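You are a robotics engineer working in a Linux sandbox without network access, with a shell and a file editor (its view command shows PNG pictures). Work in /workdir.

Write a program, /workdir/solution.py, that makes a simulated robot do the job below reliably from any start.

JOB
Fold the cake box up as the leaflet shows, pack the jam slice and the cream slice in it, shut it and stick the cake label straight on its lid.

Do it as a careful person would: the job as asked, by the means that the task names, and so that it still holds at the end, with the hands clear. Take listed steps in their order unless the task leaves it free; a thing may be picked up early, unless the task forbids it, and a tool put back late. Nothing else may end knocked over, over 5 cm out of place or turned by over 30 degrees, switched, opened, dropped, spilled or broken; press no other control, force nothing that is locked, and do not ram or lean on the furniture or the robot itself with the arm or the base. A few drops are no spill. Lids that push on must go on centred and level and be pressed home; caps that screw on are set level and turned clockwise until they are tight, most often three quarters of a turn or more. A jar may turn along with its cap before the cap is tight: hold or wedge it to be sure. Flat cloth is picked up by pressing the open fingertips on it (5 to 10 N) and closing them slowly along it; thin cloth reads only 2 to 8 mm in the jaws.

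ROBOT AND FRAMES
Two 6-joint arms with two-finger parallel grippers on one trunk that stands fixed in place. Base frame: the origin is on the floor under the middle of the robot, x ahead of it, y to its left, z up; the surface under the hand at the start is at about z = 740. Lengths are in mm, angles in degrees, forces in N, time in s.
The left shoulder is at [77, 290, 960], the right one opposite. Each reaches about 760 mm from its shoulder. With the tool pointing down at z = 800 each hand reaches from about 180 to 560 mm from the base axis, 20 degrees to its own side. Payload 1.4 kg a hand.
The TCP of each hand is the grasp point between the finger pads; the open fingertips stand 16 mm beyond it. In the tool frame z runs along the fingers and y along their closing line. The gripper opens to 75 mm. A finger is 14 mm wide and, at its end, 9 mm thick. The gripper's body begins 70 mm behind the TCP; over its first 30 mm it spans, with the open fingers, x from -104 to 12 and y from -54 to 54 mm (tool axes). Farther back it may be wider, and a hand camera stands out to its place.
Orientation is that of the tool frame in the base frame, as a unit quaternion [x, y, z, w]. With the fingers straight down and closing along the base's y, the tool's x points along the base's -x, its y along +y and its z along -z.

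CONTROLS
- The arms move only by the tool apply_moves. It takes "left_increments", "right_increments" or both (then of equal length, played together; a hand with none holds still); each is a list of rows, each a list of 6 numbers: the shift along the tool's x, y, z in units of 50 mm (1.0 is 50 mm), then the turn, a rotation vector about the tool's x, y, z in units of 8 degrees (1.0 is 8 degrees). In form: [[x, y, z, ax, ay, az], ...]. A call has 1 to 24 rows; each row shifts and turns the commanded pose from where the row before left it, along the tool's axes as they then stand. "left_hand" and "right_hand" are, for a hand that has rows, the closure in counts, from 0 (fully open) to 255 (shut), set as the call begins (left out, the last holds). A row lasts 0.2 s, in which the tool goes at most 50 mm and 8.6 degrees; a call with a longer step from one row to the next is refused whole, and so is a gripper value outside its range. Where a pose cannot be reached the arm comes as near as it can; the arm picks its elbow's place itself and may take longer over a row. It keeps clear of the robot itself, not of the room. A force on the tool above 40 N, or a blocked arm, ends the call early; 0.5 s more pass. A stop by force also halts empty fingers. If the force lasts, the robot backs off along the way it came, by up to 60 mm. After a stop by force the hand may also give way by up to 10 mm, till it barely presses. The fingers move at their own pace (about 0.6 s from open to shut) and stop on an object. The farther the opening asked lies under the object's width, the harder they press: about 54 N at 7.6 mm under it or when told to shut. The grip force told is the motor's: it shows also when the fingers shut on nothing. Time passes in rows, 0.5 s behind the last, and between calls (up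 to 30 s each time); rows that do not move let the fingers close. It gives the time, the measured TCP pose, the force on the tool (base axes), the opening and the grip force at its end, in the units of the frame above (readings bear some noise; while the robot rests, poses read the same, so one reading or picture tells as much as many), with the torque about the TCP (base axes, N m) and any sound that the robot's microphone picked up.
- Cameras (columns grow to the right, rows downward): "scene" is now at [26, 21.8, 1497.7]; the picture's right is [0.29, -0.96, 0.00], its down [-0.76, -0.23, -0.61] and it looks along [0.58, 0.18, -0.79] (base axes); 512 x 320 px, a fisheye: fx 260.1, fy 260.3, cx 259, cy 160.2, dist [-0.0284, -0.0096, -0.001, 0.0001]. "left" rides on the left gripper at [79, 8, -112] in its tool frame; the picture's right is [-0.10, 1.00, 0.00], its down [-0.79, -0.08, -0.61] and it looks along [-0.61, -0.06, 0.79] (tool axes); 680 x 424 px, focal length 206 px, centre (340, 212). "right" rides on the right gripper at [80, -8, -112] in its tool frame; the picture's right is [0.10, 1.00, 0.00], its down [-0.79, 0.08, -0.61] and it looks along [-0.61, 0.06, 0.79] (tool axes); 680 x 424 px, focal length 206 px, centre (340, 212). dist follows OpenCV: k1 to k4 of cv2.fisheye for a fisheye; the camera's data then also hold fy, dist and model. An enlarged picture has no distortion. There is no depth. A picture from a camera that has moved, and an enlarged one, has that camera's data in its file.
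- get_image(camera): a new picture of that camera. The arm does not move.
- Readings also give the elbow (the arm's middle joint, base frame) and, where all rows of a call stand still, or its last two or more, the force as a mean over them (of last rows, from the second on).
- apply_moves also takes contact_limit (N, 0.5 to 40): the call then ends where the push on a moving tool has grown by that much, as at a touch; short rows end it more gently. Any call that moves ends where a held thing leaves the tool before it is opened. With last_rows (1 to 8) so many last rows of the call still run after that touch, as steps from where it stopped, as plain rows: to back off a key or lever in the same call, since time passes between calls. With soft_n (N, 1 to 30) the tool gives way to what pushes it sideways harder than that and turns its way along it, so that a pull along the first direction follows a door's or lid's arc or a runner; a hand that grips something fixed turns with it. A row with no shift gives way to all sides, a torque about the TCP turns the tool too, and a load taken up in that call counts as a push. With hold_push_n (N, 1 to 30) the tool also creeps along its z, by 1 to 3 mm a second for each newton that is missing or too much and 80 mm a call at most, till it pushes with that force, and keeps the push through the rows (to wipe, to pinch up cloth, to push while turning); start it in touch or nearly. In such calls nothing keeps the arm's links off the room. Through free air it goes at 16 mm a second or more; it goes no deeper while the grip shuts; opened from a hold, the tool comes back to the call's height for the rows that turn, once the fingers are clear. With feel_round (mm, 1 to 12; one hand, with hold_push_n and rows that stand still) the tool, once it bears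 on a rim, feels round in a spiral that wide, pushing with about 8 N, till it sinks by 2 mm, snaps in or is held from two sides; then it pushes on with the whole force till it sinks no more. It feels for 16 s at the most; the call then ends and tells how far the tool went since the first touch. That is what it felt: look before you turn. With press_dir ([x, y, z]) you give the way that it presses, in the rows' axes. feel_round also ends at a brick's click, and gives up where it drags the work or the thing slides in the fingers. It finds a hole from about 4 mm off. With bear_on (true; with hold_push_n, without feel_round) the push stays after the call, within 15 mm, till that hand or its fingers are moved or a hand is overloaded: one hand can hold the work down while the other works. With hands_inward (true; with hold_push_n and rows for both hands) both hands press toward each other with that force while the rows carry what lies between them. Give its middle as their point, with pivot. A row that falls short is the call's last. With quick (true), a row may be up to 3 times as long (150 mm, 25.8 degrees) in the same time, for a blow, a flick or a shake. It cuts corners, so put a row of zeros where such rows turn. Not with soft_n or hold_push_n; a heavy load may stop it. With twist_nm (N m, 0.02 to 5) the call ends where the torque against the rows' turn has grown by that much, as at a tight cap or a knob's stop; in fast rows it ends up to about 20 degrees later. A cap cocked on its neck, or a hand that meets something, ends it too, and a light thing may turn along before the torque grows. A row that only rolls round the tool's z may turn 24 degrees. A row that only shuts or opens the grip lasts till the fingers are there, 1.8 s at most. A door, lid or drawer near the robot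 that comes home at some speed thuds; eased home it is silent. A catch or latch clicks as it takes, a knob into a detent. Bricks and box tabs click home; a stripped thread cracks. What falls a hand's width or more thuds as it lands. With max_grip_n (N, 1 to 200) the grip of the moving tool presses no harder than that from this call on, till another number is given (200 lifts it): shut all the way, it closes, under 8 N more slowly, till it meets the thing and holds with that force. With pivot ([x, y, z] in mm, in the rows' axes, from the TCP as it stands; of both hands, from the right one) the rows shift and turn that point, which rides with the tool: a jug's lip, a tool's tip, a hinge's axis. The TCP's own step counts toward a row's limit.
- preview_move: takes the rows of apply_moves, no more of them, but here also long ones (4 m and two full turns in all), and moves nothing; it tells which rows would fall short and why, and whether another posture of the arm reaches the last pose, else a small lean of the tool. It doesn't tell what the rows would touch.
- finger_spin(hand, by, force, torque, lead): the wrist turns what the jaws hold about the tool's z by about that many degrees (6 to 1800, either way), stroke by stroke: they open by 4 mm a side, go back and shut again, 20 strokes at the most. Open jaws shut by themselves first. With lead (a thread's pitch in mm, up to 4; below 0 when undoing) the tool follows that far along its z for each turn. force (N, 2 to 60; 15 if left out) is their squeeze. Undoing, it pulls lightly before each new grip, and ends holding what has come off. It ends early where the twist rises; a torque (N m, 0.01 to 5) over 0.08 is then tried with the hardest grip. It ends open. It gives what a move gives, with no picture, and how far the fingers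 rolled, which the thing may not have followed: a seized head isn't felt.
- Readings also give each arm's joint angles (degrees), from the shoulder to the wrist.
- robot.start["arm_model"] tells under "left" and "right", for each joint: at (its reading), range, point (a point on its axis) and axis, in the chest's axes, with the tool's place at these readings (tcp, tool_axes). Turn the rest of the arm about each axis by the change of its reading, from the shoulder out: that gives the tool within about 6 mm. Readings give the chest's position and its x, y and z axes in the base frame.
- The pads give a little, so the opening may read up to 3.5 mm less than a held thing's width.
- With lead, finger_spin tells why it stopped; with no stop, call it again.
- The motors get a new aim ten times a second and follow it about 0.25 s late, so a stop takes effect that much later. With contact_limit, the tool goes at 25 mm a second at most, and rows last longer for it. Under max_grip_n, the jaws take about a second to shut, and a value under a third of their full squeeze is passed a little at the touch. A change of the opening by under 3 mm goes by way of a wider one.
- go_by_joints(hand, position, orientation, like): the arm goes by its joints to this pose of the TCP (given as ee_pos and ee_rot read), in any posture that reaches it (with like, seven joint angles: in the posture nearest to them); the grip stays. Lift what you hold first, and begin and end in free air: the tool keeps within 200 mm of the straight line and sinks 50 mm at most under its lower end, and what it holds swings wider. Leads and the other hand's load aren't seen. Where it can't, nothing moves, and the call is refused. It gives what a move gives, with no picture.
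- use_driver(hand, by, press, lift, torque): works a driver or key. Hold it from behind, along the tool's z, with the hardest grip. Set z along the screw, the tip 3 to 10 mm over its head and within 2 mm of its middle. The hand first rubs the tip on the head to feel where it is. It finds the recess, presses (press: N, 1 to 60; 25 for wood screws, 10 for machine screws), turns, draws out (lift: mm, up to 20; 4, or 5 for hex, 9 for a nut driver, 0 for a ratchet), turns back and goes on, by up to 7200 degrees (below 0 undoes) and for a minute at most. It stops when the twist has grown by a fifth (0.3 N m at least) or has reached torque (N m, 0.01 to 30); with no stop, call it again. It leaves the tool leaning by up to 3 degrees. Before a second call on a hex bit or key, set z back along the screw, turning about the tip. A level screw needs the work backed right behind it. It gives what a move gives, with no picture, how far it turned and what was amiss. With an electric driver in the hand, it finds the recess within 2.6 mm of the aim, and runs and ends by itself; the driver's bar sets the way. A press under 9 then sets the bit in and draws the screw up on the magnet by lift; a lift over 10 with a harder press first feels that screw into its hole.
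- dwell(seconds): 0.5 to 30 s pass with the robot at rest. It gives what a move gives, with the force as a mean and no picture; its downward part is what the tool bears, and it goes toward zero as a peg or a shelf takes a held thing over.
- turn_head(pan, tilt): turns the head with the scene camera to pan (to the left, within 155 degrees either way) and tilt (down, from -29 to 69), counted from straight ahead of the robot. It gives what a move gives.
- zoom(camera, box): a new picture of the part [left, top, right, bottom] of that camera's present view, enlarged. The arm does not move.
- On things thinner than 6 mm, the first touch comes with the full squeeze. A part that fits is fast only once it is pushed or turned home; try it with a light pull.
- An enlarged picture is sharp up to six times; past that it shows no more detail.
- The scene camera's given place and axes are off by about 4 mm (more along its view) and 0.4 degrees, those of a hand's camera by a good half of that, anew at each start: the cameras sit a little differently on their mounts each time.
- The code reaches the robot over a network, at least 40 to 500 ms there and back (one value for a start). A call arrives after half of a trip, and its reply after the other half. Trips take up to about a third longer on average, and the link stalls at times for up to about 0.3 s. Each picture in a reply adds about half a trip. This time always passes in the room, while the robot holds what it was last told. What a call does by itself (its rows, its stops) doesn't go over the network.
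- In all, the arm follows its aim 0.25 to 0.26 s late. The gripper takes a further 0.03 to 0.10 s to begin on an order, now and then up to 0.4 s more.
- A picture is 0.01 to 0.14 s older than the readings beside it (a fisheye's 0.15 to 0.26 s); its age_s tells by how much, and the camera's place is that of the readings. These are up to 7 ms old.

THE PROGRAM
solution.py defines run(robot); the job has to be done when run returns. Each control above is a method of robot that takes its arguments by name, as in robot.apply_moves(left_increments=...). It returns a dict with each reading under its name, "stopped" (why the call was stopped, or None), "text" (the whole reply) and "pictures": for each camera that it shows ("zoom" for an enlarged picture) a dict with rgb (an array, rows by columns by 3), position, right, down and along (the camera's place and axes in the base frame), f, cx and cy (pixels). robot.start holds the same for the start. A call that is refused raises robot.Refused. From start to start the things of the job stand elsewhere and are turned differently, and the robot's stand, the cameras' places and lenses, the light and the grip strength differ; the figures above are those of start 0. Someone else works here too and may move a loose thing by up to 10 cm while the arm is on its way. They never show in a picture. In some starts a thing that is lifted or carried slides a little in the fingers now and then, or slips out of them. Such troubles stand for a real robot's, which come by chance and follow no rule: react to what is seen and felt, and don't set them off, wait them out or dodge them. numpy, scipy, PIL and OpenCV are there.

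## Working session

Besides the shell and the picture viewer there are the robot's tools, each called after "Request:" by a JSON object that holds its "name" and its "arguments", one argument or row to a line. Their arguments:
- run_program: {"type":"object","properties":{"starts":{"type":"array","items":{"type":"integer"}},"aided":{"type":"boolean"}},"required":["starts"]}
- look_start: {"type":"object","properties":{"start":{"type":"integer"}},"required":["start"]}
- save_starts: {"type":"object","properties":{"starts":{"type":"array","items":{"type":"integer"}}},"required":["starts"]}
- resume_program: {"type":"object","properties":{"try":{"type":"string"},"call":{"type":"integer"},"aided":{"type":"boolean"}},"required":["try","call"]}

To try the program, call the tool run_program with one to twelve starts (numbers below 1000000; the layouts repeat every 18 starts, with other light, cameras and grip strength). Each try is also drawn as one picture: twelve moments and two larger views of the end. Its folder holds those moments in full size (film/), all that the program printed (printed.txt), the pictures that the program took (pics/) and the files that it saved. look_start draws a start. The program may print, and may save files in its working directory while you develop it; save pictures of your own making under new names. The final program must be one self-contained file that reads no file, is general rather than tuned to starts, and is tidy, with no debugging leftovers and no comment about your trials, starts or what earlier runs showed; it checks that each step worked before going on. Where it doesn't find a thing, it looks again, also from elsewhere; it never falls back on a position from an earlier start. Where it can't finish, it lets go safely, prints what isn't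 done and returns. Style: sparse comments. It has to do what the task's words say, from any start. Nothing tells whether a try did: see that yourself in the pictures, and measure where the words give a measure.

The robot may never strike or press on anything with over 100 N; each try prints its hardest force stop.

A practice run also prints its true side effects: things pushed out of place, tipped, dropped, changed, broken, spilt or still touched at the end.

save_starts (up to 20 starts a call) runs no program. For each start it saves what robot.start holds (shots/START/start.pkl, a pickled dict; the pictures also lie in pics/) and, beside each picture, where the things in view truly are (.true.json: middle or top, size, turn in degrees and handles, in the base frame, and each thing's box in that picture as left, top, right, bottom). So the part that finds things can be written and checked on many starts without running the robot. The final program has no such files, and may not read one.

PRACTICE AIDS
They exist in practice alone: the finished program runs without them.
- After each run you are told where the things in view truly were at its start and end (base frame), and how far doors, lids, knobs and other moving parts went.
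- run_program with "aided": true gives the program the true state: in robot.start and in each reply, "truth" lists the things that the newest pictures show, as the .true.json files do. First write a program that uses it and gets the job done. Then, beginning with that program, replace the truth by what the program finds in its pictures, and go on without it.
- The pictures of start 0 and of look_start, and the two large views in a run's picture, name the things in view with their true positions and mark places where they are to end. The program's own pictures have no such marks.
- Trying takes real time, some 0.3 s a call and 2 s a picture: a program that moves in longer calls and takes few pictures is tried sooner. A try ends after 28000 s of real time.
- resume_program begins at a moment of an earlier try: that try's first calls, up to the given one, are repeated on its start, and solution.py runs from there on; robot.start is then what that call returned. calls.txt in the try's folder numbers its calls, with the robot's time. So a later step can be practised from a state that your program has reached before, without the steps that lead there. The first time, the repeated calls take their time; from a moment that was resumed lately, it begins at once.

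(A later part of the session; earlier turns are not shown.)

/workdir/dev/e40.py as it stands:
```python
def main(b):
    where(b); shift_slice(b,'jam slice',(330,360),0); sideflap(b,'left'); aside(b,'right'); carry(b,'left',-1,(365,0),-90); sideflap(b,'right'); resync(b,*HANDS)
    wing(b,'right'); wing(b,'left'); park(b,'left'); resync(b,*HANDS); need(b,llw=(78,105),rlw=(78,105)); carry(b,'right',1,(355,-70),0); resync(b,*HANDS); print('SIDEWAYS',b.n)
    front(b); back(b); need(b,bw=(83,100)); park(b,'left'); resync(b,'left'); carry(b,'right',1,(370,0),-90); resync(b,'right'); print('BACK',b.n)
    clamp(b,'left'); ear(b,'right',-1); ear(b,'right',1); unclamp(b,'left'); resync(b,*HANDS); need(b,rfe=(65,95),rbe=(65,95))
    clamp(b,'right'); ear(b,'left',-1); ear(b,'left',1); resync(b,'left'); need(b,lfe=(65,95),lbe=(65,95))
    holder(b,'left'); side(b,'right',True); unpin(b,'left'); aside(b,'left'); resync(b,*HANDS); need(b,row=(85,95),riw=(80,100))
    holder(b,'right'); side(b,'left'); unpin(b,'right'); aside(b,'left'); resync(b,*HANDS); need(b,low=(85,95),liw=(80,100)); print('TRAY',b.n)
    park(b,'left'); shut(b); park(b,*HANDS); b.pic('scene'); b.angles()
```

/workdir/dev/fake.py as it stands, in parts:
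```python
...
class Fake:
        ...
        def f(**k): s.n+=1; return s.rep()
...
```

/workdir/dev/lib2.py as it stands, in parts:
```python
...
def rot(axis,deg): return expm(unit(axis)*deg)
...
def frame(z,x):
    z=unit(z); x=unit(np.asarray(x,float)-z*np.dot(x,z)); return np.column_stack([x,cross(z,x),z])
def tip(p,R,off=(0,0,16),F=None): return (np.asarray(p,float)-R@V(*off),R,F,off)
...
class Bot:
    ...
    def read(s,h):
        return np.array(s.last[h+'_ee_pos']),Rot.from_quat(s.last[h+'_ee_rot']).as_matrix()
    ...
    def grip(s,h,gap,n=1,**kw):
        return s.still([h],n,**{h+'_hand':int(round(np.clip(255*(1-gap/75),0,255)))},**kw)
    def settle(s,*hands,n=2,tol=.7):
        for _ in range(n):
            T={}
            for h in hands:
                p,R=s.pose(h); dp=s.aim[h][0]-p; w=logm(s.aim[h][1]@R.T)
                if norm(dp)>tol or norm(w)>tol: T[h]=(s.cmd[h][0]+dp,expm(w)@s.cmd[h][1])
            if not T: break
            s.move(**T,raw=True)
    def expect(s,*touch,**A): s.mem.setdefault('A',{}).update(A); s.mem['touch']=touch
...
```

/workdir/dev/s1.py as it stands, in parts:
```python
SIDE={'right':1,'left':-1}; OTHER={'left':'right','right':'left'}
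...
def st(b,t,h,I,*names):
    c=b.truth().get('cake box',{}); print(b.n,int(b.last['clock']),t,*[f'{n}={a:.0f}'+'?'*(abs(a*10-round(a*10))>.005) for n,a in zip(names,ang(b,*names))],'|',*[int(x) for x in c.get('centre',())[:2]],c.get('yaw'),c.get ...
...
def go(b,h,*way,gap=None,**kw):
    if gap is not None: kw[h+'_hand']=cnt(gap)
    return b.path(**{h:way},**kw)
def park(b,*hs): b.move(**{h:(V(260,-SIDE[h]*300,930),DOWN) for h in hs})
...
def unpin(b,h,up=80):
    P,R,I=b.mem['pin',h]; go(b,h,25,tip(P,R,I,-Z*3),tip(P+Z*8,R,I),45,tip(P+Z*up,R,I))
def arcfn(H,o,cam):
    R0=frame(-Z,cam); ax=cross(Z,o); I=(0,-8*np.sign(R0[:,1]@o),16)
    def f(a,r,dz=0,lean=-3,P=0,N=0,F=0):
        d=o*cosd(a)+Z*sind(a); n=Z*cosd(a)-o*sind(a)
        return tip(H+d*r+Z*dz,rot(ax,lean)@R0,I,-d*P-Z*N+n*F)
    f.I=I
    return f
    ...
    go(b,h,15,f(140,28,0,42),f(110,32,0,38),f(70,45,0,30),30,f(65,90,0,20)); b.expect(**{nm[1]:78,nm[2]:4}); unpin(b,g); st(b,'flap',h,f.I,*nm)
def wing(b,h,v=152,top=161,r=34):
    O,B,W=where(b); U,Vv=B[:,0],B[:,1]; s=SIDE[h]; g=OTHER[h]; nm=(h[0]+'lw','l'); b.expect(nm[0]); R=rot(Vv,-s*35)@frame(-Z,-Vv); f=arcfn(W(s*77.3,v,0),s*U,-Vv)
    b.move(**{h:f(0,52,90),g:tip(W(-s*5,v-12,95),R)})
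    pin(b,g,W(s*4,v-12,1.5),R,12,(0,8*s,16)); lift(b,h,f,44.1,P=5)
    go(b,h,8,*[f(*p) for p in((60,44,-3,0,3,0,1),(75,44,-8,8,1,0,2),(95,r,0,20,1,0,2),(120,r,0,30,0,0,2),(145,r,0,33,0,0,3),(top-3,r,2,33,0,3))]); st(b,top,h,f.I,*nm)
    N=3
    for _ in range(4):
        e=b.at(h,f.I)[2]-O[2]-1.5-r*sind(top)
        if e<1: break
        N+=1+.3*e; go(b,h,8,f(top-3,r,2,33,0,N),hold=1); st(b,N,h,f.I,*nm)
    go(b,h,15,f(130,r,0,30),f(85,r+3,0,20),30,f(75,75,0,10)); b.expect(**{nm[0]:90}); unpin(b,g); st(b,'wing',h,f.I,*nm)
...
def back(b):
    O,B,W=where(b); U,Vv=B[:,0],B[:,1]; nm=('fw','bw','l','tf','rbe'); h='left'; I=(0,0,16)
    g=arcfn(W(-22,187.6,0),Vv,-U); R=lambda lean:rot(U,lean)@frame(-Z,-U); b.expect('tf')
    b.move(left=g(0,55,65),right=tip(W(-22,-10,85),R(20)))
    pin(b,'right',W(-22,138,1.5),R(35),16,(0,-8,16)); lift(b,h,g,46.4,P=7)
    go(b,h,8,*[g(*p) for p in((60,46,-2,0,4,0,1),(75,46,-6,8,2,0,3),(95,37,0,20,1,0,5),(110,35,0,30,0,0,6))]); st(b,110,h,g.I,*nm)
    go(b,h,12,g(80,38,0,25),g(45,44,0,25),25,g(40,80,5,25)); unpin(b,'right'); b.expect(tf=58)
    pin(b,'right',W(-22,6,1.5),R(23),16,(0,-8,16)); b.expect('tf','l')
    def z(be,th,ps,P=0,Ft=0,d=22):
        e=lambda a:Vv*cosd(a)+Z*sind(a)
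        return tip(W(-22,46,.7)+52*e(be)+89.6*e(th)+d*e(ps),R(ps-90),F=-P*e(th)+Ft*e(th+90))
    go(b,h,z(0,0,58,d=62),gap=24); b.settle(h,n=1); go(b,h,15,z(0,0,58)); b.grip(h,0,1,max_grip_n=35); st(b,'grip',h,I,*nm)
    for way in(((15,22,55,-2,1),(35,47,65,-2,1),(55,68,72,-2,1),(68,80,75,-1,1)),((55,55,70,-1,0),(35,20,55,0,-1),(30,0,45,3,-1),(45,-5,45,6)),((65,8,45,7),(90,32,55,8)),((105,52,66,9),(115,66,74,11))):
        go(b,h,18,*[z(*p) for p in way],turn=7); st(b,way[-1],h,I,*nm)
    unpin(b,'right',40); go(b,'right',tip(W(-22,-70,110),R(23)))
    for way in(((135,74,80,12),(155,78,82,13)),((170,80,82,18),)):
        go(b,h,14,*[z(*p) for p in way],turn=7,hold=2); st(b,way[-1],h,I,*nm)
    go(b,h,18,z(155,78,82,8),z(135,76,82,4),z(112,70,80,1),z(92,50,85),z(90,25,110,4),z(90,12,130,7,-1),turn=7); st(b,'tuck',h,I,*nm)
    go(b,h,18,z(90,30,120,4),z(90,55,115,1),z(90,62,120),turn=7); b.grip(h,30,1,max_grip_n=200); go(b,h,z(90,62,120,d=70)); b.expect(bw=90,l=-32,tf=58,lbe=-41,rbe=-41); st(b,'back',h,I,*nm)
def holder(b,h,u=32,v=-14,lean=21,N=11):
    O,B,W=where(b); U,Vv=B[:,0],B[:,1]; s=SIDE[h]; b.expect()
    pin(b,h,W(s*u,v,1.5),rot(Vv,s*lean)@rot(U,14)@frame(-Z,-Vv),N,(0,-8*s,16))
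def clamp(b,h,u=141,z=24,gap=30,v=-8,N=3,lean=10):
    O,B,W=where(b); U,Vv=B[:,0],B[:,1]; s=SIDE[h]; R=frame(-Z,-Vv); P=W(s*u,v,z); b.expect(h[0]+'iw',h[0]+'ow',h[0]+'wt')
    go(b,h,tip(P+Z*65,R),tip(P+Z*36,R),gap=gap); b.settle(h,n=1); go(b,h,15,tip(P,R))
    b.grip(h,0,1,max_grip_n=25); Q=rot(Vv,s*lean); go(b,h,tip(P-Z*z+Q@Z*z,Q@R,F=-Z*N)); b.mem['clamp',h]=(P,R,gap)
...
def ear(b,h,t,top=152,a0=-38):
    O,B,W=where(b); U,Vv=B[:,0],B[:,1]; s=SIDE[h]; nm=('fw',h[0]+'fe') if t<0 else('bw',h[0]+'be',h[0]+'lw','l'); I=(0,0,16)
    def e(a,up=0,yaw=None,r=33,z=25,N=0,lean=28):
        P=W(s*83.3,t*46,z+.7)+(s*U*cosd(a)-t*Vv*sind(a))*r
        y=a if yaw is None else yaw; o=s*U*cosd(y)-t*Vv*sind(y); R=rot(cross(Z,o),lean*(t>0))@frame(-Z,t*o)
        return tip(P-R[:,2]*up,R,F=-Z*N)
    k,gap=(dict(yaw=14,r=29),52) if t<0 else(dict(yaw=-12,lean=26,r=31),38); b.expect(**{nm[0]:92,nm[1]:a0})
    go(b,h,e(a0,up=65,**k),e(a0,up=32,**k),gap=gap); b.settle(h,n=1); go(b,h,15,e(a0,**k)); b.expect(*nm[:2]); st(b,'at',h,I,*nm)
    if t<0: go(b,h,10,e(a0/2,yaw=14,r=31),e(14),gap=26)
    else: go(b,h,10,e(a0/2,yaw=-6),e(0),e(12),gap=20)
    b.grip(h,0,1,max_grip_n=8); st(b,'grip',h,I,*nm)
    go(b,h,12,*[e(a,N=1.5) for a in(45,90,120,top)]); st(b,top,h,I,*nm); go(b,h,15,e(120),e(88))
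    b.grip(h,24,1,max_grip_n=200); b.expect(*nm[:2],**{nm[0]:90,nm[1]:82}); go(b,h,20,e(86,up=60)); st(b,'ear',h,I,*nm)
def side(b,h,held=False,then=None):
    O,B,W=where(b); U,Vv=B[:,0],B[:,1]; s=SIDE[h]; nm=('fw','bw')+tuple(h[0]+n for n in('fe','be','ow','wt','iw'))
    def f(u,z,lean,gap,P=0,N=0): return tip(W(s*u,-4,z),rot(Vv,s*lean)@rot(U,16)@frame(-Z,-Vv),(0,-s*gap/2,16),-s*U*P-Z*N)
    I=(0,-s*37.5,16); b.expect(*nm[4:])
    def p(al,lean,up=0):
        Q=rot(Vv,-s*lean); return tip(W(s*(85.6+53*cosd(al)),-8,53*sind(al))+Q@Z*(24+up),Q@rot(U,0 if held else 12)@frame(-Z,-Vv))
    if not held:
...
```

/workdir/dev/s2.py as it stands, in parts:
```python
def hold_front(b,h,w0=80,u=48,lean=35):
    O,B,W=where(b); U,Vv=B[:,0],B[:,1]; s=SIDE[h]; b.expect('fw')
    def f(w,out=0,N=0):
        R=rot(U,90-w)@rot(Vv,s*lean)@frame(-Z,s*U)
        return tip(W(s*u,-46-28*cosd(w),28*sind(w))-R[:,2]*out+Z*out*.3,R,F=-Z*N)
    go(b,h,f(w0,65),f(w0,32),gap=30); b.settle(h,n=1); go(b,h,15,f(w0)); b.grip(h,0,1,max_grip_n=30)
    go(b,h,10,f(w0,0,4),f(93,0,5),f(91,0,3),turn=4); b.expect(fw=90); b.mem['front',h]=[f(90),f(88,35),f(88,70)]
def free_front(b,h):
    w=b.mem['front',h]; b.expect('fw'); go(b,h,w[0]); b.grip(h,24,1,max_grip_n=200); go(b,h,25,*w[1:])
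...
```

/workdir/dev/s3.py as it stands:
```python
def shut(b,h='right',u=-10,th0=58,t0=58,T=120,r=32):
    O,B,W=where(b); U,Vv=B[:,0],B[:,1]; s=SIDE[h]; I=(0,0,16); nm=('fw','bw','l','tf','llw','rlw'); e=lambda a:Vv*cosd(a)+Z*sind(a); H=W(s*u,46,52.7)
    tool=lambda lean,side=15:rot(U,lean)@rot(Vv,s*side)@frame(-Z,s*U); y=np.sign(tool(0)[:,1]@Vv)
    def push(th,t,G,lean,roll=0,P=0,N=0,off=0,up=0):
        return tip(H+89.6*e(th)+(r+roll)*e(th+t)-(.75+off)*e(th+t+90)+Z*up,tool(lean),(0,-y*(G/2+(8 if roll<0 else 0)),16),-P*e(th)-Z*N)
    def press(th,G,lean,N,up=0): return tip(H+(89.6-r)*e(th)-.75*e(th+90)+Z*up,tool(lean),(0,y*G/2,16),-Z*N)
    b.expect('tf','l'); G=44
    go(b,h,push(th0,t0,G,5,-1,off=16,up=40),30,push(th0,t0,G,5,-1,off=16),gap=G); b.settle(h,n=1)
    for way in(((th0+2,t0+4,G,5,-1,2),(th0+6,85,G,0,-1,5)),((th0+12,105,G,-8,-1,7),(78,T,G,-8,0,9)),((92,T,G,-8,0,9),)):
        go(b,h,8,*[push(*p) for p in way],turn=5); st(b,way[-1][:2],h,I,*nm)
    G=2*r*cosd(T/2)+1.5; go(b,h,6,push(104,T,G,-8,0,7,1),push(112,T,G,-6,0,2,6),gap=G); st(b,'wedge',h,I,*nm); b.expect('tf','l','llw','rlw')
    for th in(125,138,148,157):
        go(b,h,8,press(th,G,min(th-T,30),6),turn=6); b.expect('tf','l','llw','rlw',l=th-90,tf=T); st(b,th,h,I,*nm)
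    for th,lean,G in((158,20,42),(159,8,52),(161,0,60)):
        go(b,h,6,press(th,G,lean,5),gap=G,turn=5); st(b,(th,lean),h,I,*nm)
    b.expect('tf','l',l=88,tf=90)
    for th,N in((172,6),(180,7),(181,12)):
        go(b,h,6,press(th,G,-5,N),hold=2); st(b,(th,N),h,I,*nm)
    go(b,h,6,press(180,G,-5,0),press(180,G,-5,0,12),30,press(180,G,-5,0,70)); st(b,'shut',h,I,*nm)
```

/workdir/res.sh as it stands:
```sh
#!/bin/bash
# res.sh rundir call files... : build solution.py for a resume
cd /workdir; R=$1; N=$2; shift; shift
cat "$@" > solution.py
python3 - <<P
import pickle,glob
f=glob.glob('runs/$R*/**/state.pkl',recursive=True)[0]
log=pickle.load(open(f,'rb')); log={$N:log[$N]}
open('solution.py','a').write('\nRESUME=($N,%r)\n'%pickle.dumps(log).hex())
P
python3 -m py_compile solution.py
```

View /workdir/pics/m.png

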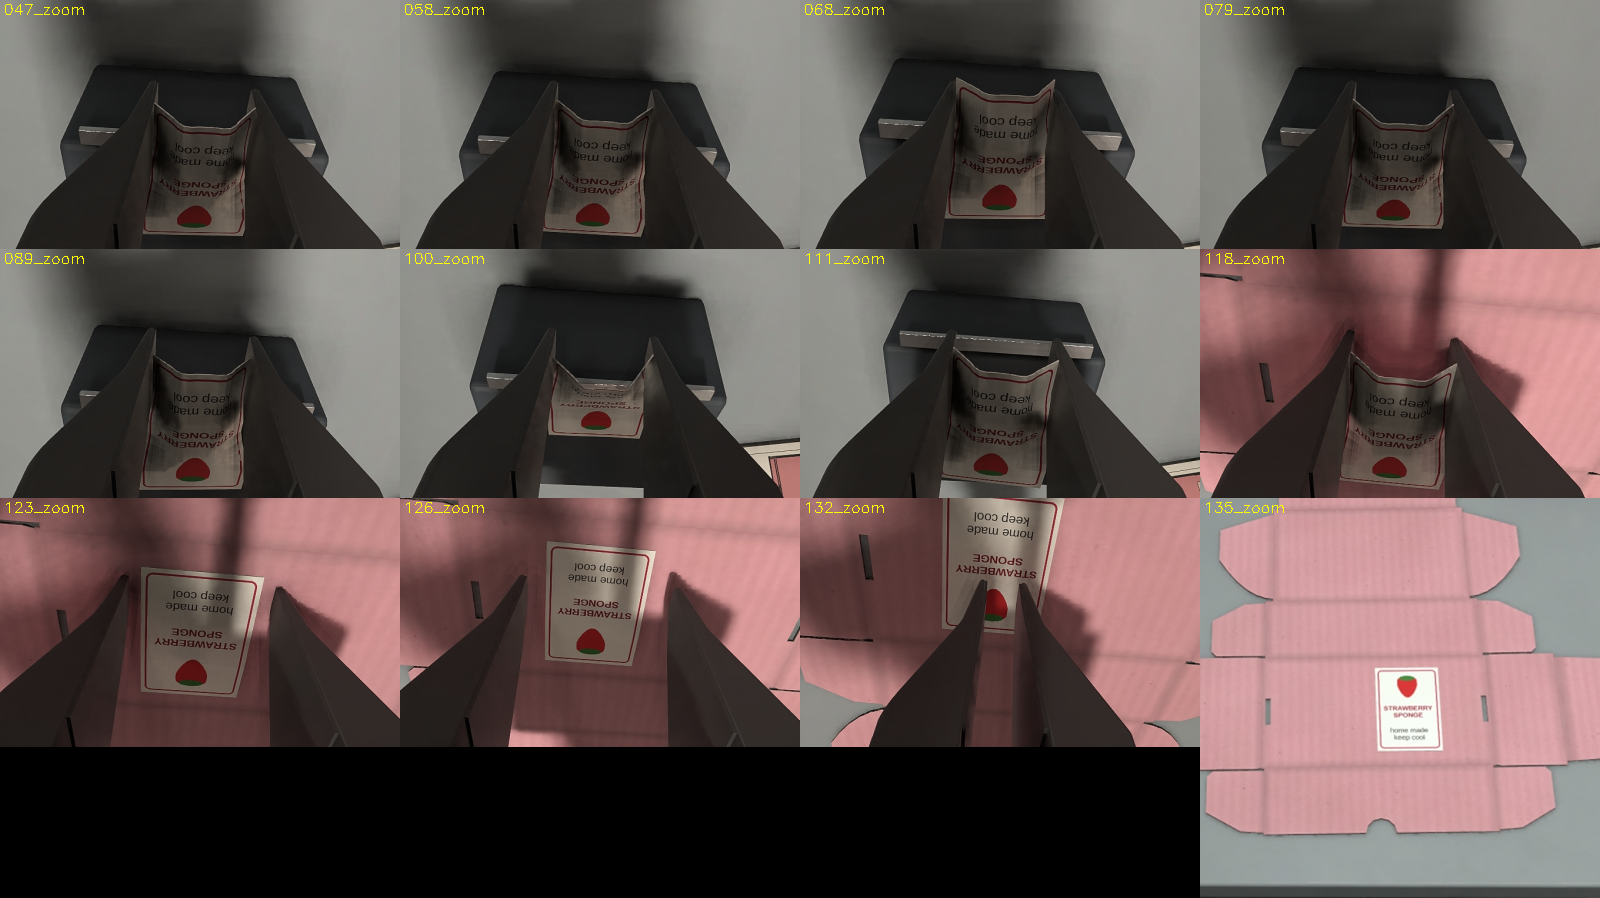

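```bash
cd /workdir
cp dev/e41.py dev/label0.py
python3 - <<'E'
s=open('dev/s1.py').read()
a=s.index("    for way in(((15,22,55,-2,1)"); z=s.index("def holder(")
s=s[:a]+'''    for way in(((15,22,55,-2,1),(35,47,65,-2,1),(55,68,74,-2,1),(68,80,80,-1,1)),((55,55,72,-1,0),(35,20,58,0,-1),(30,0,50,3,-1),(45,-5,50,6)),((65,0,55,6),(90,3,60,7),(112,0,60,9,-1)),((112,35,72,6),(115,66,78,10))):
        go(b,h,18,*[z(*p) for p in way],turn=7); st(b,way[-1],h,I,*nm)
    unpin(b,'right',40); go(b,'right',tip(W(-22,-70,110),R(23)))
    for way in(((135,74,82,12),(155,78,84,13)),((170,80,84,18),)):
        go(b,h,14,*[z(*p) for p in way],turn=7,hold=2); st(b,way[-1],h,I,*nm)
    go(b,h,18,z(155,78,84,8),z(135,72,86,4),z(112,55,88,1),z(92,32,92),z(90,25,98),turn=7); b.grip(h,30,1,max_grip_n=200); go(b,h,z(90,28,92,d=65)); b.expect(bw=90,l=-58,tf=56,lbe=-41,rbe=-41); st(b,'back',h,I,*nm)
'''+s[z:]
s=s.replace("R=rot(Vv,-s*35)@frame(-Z,-Vv); f=arcfn(W(s*77.3,v,0),s*U,-Vv)","R=rot(Vv,-s*35)@rot(U,12)@frame(-Z,-Vv); f=arcfn(W(s*77.3,v,0),s*U,-Vv)").replace("def wing(b,h,v=152","def wing(b,h,v=148").replace("f(0,52,90),g:tip(W(-s*5,v-12,95),R)","f(0,52,70),g:tip(W(-s*5,v-25,80),R)").replace("W(s*4,v-12,1.5)","W(s*4,v-25,1.5)")
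s=s.replace("rot(Vv,s*lean)@rot(U,16)@frame","rot(Vv,s*lean)@rot(U,22)@frame").replace("rot(U,0 if held else 12)","rot(U,15)").replace("rot(Vv,s*lean)@rot(U,14)@frame","rot(Vv,s*lean)@rot(U,20)@frame").replace("s=SIDE[h]; R=frame(-Z,-Vv); P=W(s*u,v,z)","s=SIDE[h]; R=rot(U,15)@frame(-Z,-Vv); P=W(s*u,v,z)")
open('dev/s1.py','w').write(s)
s=open('dev/s3.py').read()
s=s.replace("u=-10,th0=58,t0=58","u=35,th0=32,t0=56").replace("side=15:","side=0:")
a=s.index("    go(b,h,push(th0,t0"); z=s.index("    G=2*r*cosd")
s=s[:a]+'''    def edge(th,t,lean,P=0,off=0,up=0): return tip(H+89.6*e(th)+46.4*e(th+t)+Vv*off+Z*up,tool(lean),(0,-y*(G/2+11),5),-P*e(th))
    hold_front(b,OTHER[h],90); b.expect('tf','l')
    go(b,h,edge(th0,t0,28,off=14,up=35),30,edge(th0,t0,28,off=14),gap=G); b.settle(h,n=1)
    for way in((edge(th0+3,t0+3,28,2),edge(46,72,22,3)),(edge(56,90,12,5),push(65,108,G,5,1,7)),(push(78,T,G,-2,1,9),),(push(90,T,G,-6,0,9),)):
        go(b,h,8,*way,turn=5); st(b,'push',h,I,*nm)
    b.expect(l=0,tf=T); free_front(b,OTHER[h]); park(b,OTHER[h]); b.expect('tf','l')
'''+s[z:]
open('dev/s3.py','w').write(s)
E
sed -i "s/(365,0),-90); sideflap/(345,0),-90); sideflap/; s/(370,0),-90)/(360,-10),-90)/" dev/e40.py
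./res.sh 035 26 dev/lib2.py dev/card.py dev/s1.py dev/s2.py dev/s3.py dev/e40.py; python3 dev/fake.py 035 26
```

```text
main:391 ear | r>riw -1,up29,0,L278; r>rlw -3,up92,2,L278; r>l -2,up21,3,L278;
main:392 ear | l>liw -1,up29,0,L278; l>llw -3,up92,2,L278; l>l -2,up21,3,L278;
main:393 holder | l>fw 1,up68,0,L260;
main:393 side | P arms -1,0,arm1,arm1,L294;
main:393  | l>fw 1,up68,0,L;
main:394 holder | r>fw 1,up68,0,L260;
main:394 side | P arms -1,0,arm1,arm1,L294;
main:394  | r>fw 1,up68,0,L;
main:395 shut | P arms -27,0,arm1,body,L376; arms -15,7,arm1,body,L376; l>llw -1,up92,0,L377;
dry run done
```

```bash
cd /workdir; sed -i "s/rot(cross(Z,o),lean\*(t>0))/rot(cross(Z,o),lean if t>0 else -18)/; s/def holder(b,h,u=32,v=-14,lean=21,N=11)/def holder(b,h,u=30,v=-6,lean=24,N=11)/" dev/s1.py; sed -i "s/u=35,th0/u=42,th0/; s/side=0:/side=15:/; s/hold_front(b,OTHER\[h\],90)/hold_front(b,OTHER[h],90,54,44)/" dev/s3.py
./res.sh 035 26 dev/lib2.py dev/card.py dev/s1.py dev/s2.py dev/s3.py dev/e40.py; python3 dev/fake.py 035 26
```

```text
main:391 ear | P right reach -4,1,L274; right reach -26.1,9,[43,19,114,57,105,118],L274; r>fw 1,up13,0,L274; r>rfe 1,up13,0,L274; r>l -2,up21,3,L278; r>rlw -2,up60,0,L274;
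main:392 ear | P left reach -14,1,L274; left reach -17.0,8,[46,22,110,57,104,118],L274; l>fw -1,up13,0,L274; l>lfe -1,up13,0,L274; l>l -2,up21,3,L278; l>llw -2,up60,0,L274;
main:393 holder | l>llw 0,up92,0,L260;
main:393  | l>llw 0,up92,0,L;
main:394 holder | r>rlw 0,up92,0,L260;
main:394  | r>rlw 0,up92,0,L;
main:395 shut | l>lfe -2,up36,0,L373; l>low -1,up40,0,L373; l>lwt -2,up17,0,L373; l>liw -2,up17,0,L373;
dry run done
```

```bash
cd /workdir; sed -i "s/k,gap=(dict(yaw=14,r=29),52)/k,gap=(dict(yaw=20,r=33),52)/; s/e(a0\/2,yaw=14,r=31),e(14),gap=26/e(a0\/2,yaw=20),e(20),gap=26/; s/def holder(b,h,u=30,v=-6,/def holder(b,h,u=30,v=-8,/; s/rot(Vv,s\*lean)@rot(U,20)@frame/rot(Vv,s*lean)@rot(U,21)@frame/; s/lean if t>0 else -18/lean if t>0 else -16/" dev/s1.py; sed -i "s/u=42,th0/u=50,th0/; s/90,54,44)/90,42,42)/" dev/s3.py
./res.sh 035 26 dev/lib2.py dev/card.py dev/s1.py dev/s2.py dev/s3.py dev/e40.py; python3 dev/fake.py 035 26
```

```text
main:391 ear | right reach 0.4,8,[41,16,117,54,104,118],L274; r>fw 1,up13,0,L274; r>rfe -1,up13,0,L274; r>l -2,up21,3,L278; r>rlw -2,up60,0,L274;
main:392 ear | l>fw 1,up13,0,L274; l>lfe -1,up13,0,L274; l>l -2,up21,3,L278; l>llw -2,up60,0,L274;
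main:393 holder | l>llw 2,up92,0,L260;
main:393  | l>llw 2,up92,0,L;
main:394 holder | r>rlw 2,up92,0,L260;
main:394  | r>rlw 2,up92,0,L;
main:395 shut | l>llw -3,up92,0,L377;
dry run done
```

```bash
cd /workdir; sed -i "s/k,gap=(dict(yaw=20,r=33),52)/k,gap=(dict(yaw=20,r=34),46)/; s/lean if t>0 else -16/lean if t>0 else -11/; s/r=33,z=25,N=0,lean=28/r=33,z=26,N=0,lean=28/" dev/s1.py
./res.sh 035 26 dev/lib2.py dev/card.py dev/s1.py dev/s2.py dev/s3.py dev/e40.py; python3 dev/fake.py 035 26
```

```text
main:391 ear | r>rfe 0,up25,0,L274; r>rlw -2,up60,0,L274; r>l -1,up21,3,L278;
main:392 ear | l>lfe 0,up25,0,L274; l>llw -2,up60,0,L274; l>l -1,up21,3,L278;
main:393 holder | l>llw 2,up92,0,L260;
main:393  | l>llw 2,up92,0,L;
main:394 holder | r>rlw 2,up92,0,L260;
main:394  | r>rlw 2,up92,0,L;
main:395 shut | l>llw -3,up92,0,L377;
dry run done
```

```bash
cd /workdir; sed -i "s/dict(yaw=-12,lean=26,r=31),38/dict(yaw=-10,lean=33,r=33),38/" dev/s1.py
./res.sh 035 26 dev/lib2.py dev/card.py dev/s1.py dev/s2.py dev/s3.py dev/e40.py; python3 dev/fake.py 035 26
```

```text
main:391 ear | r>rfe 0,up25,0,L274; r>riw 2,up40,0,L274; r>l -1,up21,3,L278;
main:392 ear | l>lfe 0,up25,0,L274; l>liw 2,up40,0,L274; l>l -1,up21,3,L278;
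main:393 holder | l>llw 2,up92,0,L260;
main:393  | l>llw 2,up92,0,L;
main:394 holder | r>rlw 2,up92,0,L260;
main:394  | r>rlw 2,up92,0,L;
main:395 shut | l>llw -3,up92,0,L377;
dry run done
```

Request:
{"name": "resume_program", "arguments": {
  "try": "035_start3",
  "call": 26,
  "aided": true
}}

```text
start 3: the program crashed; ended at 243 s after 117 calls; force stops 0; side effects: none; picture: runs/069_start3/film.png
truly, at the start (base frame, mm): cake box middle [407.0, -41.0, 741.0], turned -89.0 degrees; jam slice middle [354.0, 199.0, 753.0], turned -63.0 degrees; cake box inside top [411.0, -41.0, 742.0], turned -89.0 degrees; cream slice middle [621.0, 228.0, 753.0], turned -139.0 degrees; cake label middle [468.0, -371.0, 815.0], turned -108.0 degrees; cake box right front ear middle [339.0, -145.0, 741.0], turned to -0.0 degrees (shut 90.0, open 0.0); cake box left front ear middle [335.0, 61.0, 741.0], turned to -0.0 degrees (shut 90.0, open 0.0); cake box right outer wall middle [409.0, -153.0, 741.0], turned to -0.0 degrees (shut 90.0, open 0.0); cake box right wall top middle [409.0, -181.0, 741.0], turned to -0.0 degrees (shut 90.0, open 0.0); cake box front wall middle [335.0, -42.0, 741.0], turned to 0.0 degrees (shut 90.0, open 0.0); cake box right inner wall middle [410.0, -209.0, 741.0], turned to -0.0 degrees (shut 90.0, open 0.0); cake box left outer wall middle [405.0, 71.0, 741.0], turned to -0.0 degrees (shut 90.0, open 0.0); cake box left wall top middle [405.0, 99.0, 741.0], turned to -0.0 degrees (shut 90.0, open 0.0); cake box left inner wall middle [404.0, 127.0, 741.0], turned to -0.0 degrees (shut 90.0, open 0.0); cake box right back ear middle [479.0, -143.0, 741.0], turned to 0.0 degrees (shut 90.0, open 0.0); cake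 box left back ear middle [475.0, 63.0, 741.0], turned to 0.0 degrees (shut 90.0, open 0.0)
truly, at the end (base frame, mm): cake box middle [357.0, -114.0, 741.0], turned -1.0 degrees; jam slice middle [336.0, 356.0, 753.0], turned -1.0 degrees; cake box inside top [357.0, -110.0, 742.0], turned -1.0 degrees; cream slice middle [621.0, 228.0, 753.0], turned -139.0 degrees; cake label middle [468.0, -371.0, 815.0], turned -108.0 degrees; cake box left front ear middle [256.0, -172.0, 764.0], turned to -34.6 degrees (shut 90.0, open 0.0); cake box front wall middle [356.0, -163.0, 767.0], turned to 84.6 degrees (shut 90.0, open 0.0); cake box left inner wall middle [214.0, -111.0, 771.0], turned to 4.8 degrees (shut 90.0, open 0.0); cake box left outer wall middle [245.0, -112.0, 741.0], turned to -0.0 degrees (shut 90.0, open 0.0); cake box left wall top middle [218.0, -111.0, 743.0], turned to 77.4 degrees (shut 90.0, open 0.0); cake box tuck flap middle [360.0, 59.0, 825.0], turned to 37.4 degrees (shut 90.0, open 0.0); cake box right front ear middle [456.0, -174.0, 764.0], turned to -28.1 degrees (shut 90.0, open 0.0); cake box left back ear middle [255.0, -54.0, 762.0], turned to 0.5 degrees (shut 90.0, open 0.0); cake box back wall middle [358.0, -55.0, 764.0], turned to 60.4 degrees (shut 90.0, open 0.0); label feeder middle [513.0, -386.0, 777.0], turned -108.0 degrees; cake box left lid wing middle [280.0, -1.0, 816.0], turned to 86.9 degrees (shut 90.0, open 0.0)
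truly, parts that move: cake box right front ear turns from 90 (shut) to 0 (open) degrees: -0 at the start, -68.9 to 0.1 on the way, -28.1 at the end; cake box left front ear turns from 90 (shut) to 0 (open) degrees: -0 at the start, -68.9 to 0.1 on the way, -34.6 at the end; cake box right outer wall turns from 90 (shut) to 0 (open) degrees: -0 at the start, -0 to 1.4 on the way, 0.1 at the end; cake box right wall top turns from 90 (shut) to 0 (open) degrees: -0 at the start, -0 to 17.2 on the way, 6.6 at the end; cake box front wall turns from 90 (shut) to 0 (open) degrees: 0 at the start, 0 to 162 on the way, 84.6 at the end; cake box right inner wall turns from 90 (shut) to 0 (open) degrees: -0 at the start, -0 to 149.2 on the way, 76.6 at the end; cake box left outer wall turns from 90 (shut) to 0 (open) degrees: -0 at the start, -0 to -0 on the way, -0 at the end; cake box left wall top turns from 90 (shut) to 0 (open) degrees: -0 at the start, -0 to 150.2 on the way, 77.4 at the end
45 75 flap low=0 lwt=78 liw=5 | 407 -40 -89.0  [-176  -18   77] [0 3 2]
53 88 carried | 347 -3 -90.0  [-140   -2   80] [0 2 2]
62 104 60 row=0 rwt=17 riw=88 | 347 -3 -91.0  [133 -20  33] [0 0 1]
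63 106 155 row=0 rwt=3 riw=149 | 347 -3 -91.0  [115 -20  17] [ -4  -1 -10]
65 110 flap row=0 rwt=7 riw=76 | 347 -3 -91.0  [174 -21  79] [1 3 2]
76 127 161 rlw=168 l=0 | 347 -3 -90.0  [ 49 145  12] [ 0  0 -3]
78 131 wing rlw=86 l=0 | 347 -4 -91.0  [ 97 148  70] [-2  4  2]
87 147 161 llw=171 l=0 | 347 -4 -91.0  [-50 146  12] [ -2 -11  -3]
89 150 wing llw=87 l=0 | 347 -3 -91.0  [-98 147  70] [ 9 28  5]
99 167 carried | 355 -72 -2.0  [138  -2  78] [96 58 23]
SIDEWAYS 101
111 187 168 fw=162 lfe=-69 rfe=-69 | 355 -72 -2.0  [-21  -5  15] [  0   2 -17]
113 192 front fw=85 lfe=-35 rfe=-35 | 356 -73 -2.0  [-24 -67  75] [0 0 2]
122 207 110 fw=85 bw=0 l=0 tf=120 rbe=0 | 355 -73 -2.0  [-21 167  37] [ 2 -2 -3]
131 219 grip fw=85 bw=0 l=-0 tf=58 rbe=0? | 355 -72 -2.0  [-22 201  21] [ 1 -1 -2]
132 222 (68, 80, 80, -1, 1) fw=85 bw=71 l=8 tf=1 rbe=0? | 355 -71 -1.0  [-21  84 163] [-7  5 -4]
133 225 (45, -5, 50, 6) fw=85 bw=12 l=-5 tf=46 rbe=0? | 356 -73 -2.0  [-22 197  42] [ -2 -12   0]
134 227 (112, 0, 60, 9, -1) fw=85 bw=116 l=-111 tf=53 rbe=0? | 356 -83 -2.0  [-21 114  77] [ 5 -6 -2]
135 229 (115, 66, 78, 10) fw=85 bw=129 l=-77 tf=27 rbe=0? | 356 -83 -2.0  [-20  62 137] [-3  0 -4]
138 233 (155, 78, 84, 13) fw=85 bw=60 l=-45 tf=70 rbe=0 | 351 -211 -2.0  [-21  21  98] [ 11 -13   3]
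139 235 (170, 80, 84, 18) fw=85 bw=59 l=-46 tf=86 rbe=0 | 351 -225 -2.0 12 [-21  17  70] [ 3 -5  0]
142 241 back fw=85 bw=60 l=-47 tf=37 rbe=0? | 357 -114 -1.0  [-21 122 155] [ 2 -1  3]
Traceback (most recent call last):
  File "solution.py", line 139, in run
    try: main(b)
         ~~~~^^^
  File "solution.py", line 390, in main
    front(b); back(b); need(b,bw=(83,100)); park(b,'left'); resync(b,'left'); carry(b,'right',1,(360,-10),-90); resync(b,'right'); print('BACK',b.n)
                       ~~~~^^^^^^^^^^^^^^^
  File "solution.py", line 334, in need
    if not lo<=a<=hi and not hasattr(type(b.r),'physical'): park(b,*HANDS); raise RuntimeError(f'{n}={a}')
                                                                            ^^^^^^^^^^^^^^^^^^^^^^^^^^^^^^
RuntimeError: bw=60.4
```

```bash
cd /workdir; head -48 runs/069_start3/printed.txt | cut -c1-150
```

```text
42 69 60 low=0 lwt=77 liw=15 | 407 -41 -89.0  [-139  -19   29] [2 0 0]
43 71 155 low=0 lwt=150 liw=-1 | 407 -41 -89.0  [-115  -19   16] [ 4  4 -9]
45 75 flap low=0 lwt=78 liw=5 | 407 -40 -89.0  [-176  -18   77] [0 3 2]
53 88 carried | 347 -3 -90.0  [-140   -2   80] [0 2 2]
62 104 60 row=0 rwt=17 riw=88 | 347 -3 -91.0  [133 -20  33] [0 0 1]
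63 106 155 row=0 rwt=3 riw=149 | 347 -3 -91.0  [115 -20  17] [ -4  -1 -10]
65 110 flap row=0 rwt=7 riw=76 | 347 -3 -91.0  [174 -21  79] [1 3 2]
76 127 161 rlw=168 l=0 | 347 -3 -90.0  [ 49 145  12] [ 0  0 -3]
78 131 wing rlw=86 l=0 | 347 -4 -91.0  [ 97 148  70] [-2  4  2]
87 147 161 llw=171 l=0 | 347 -4 -91.0  [-50 146  12] [ -2 -11  -3]
89 150 wing llw=87 l=0 | 347 -3 -91.0  [-98 147  70] [ 9 28  5]
99 167 carried | 355 -72 -2.0  [138  -2  78] [96 58 23]
SIDEWAYS 101
111 187 168 fw=162 lfe=-69 rfe=-69 | 355 -72 -2.0  [-21  -5  15] [  0   2 -17]
113 192 front fw=85 lfe=-35 rfe=-35 | 356 -73 -2.0  [-24 -67  75] [0 0 2]
122 207 110 fw=85 bw=0 l=0 tf=120 rbe=0 | 355 -73 -2.0  [-21 167  37] [ 2 -2 -3]
131 219 grip fw=85 bw=0 l=-0 tf=58 rbe=0? | 355 -72 -2.0  [-22 201  21] [ 1 -1 -2]
132 222 (68, 80, 80, -1, 1) fw=85 bw=71 l=8 tf=1 rbe=0? | 355 -71 -1.0  [-21  84 163] [-7  5 -4]
133 225 (45, -5, 50, 6) fw=85 bw=12 l=-5 tf=46 rbe=0? | 356 -73 -2.0  [-22 197  42] [ -2 -12   0]
134 227 (112, 0, 60, 9, -1) fw=85 bw=116 l=-111 tf=53 rbe=0? | 356 -83 -2.0  [-21 114  77] [ 5 -6 -2]
135 229 (115, 66, 78, 10) fw=85 bw=129 l=-77 tf=27 rbe=0? | 356 -83 -2.0  [-20  62 137] [-3  0 -4]
138 233 (155, 78, 84, 13) fw=85 bw=60 l=-45 tf=70 rbe=0 | 351 -211 -2.0  [-21  21  98] [ 11 -13   3]
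139 235 (170, 80, 84, 18) fw=85 bw=59 l=-46 tf=86 rbe=0 | 351 -225 -2.0 12 [-21  17  70] [ 3 -5  0]
142 241 back fw=85 bw=60 l=-47 tf=37 rbe=0? | 357 -114 -1.0  [-21 122 155] [ 2 -1  3]
Traceback (most recent call last):
  File "solution.py", line 139, in run
    try: main(b)
         ~~~~^^^
  File "solution.py", line 390, in main
    front(b); back(b); need(b,bw=(83,100)); park(b,'left'); resync(b,'left'); carry(b,'right',1,(360,-10),-90); resync(b,'right'); print('BACK',b.n)
                       ~~~~^^^^^^^^^^^^^^^
  File "solution.py", line 334, in need
    if not lo<=a<=hi and not hasattr(type(b.r),'physical'): park(b,*HANDS); raise RuntimeError(f'{n}={a}')
                                                                            ^^^^^^^^^^^^^^^^^^^^^^^^^^^^^^
RuntimeError: bw=60.4
```

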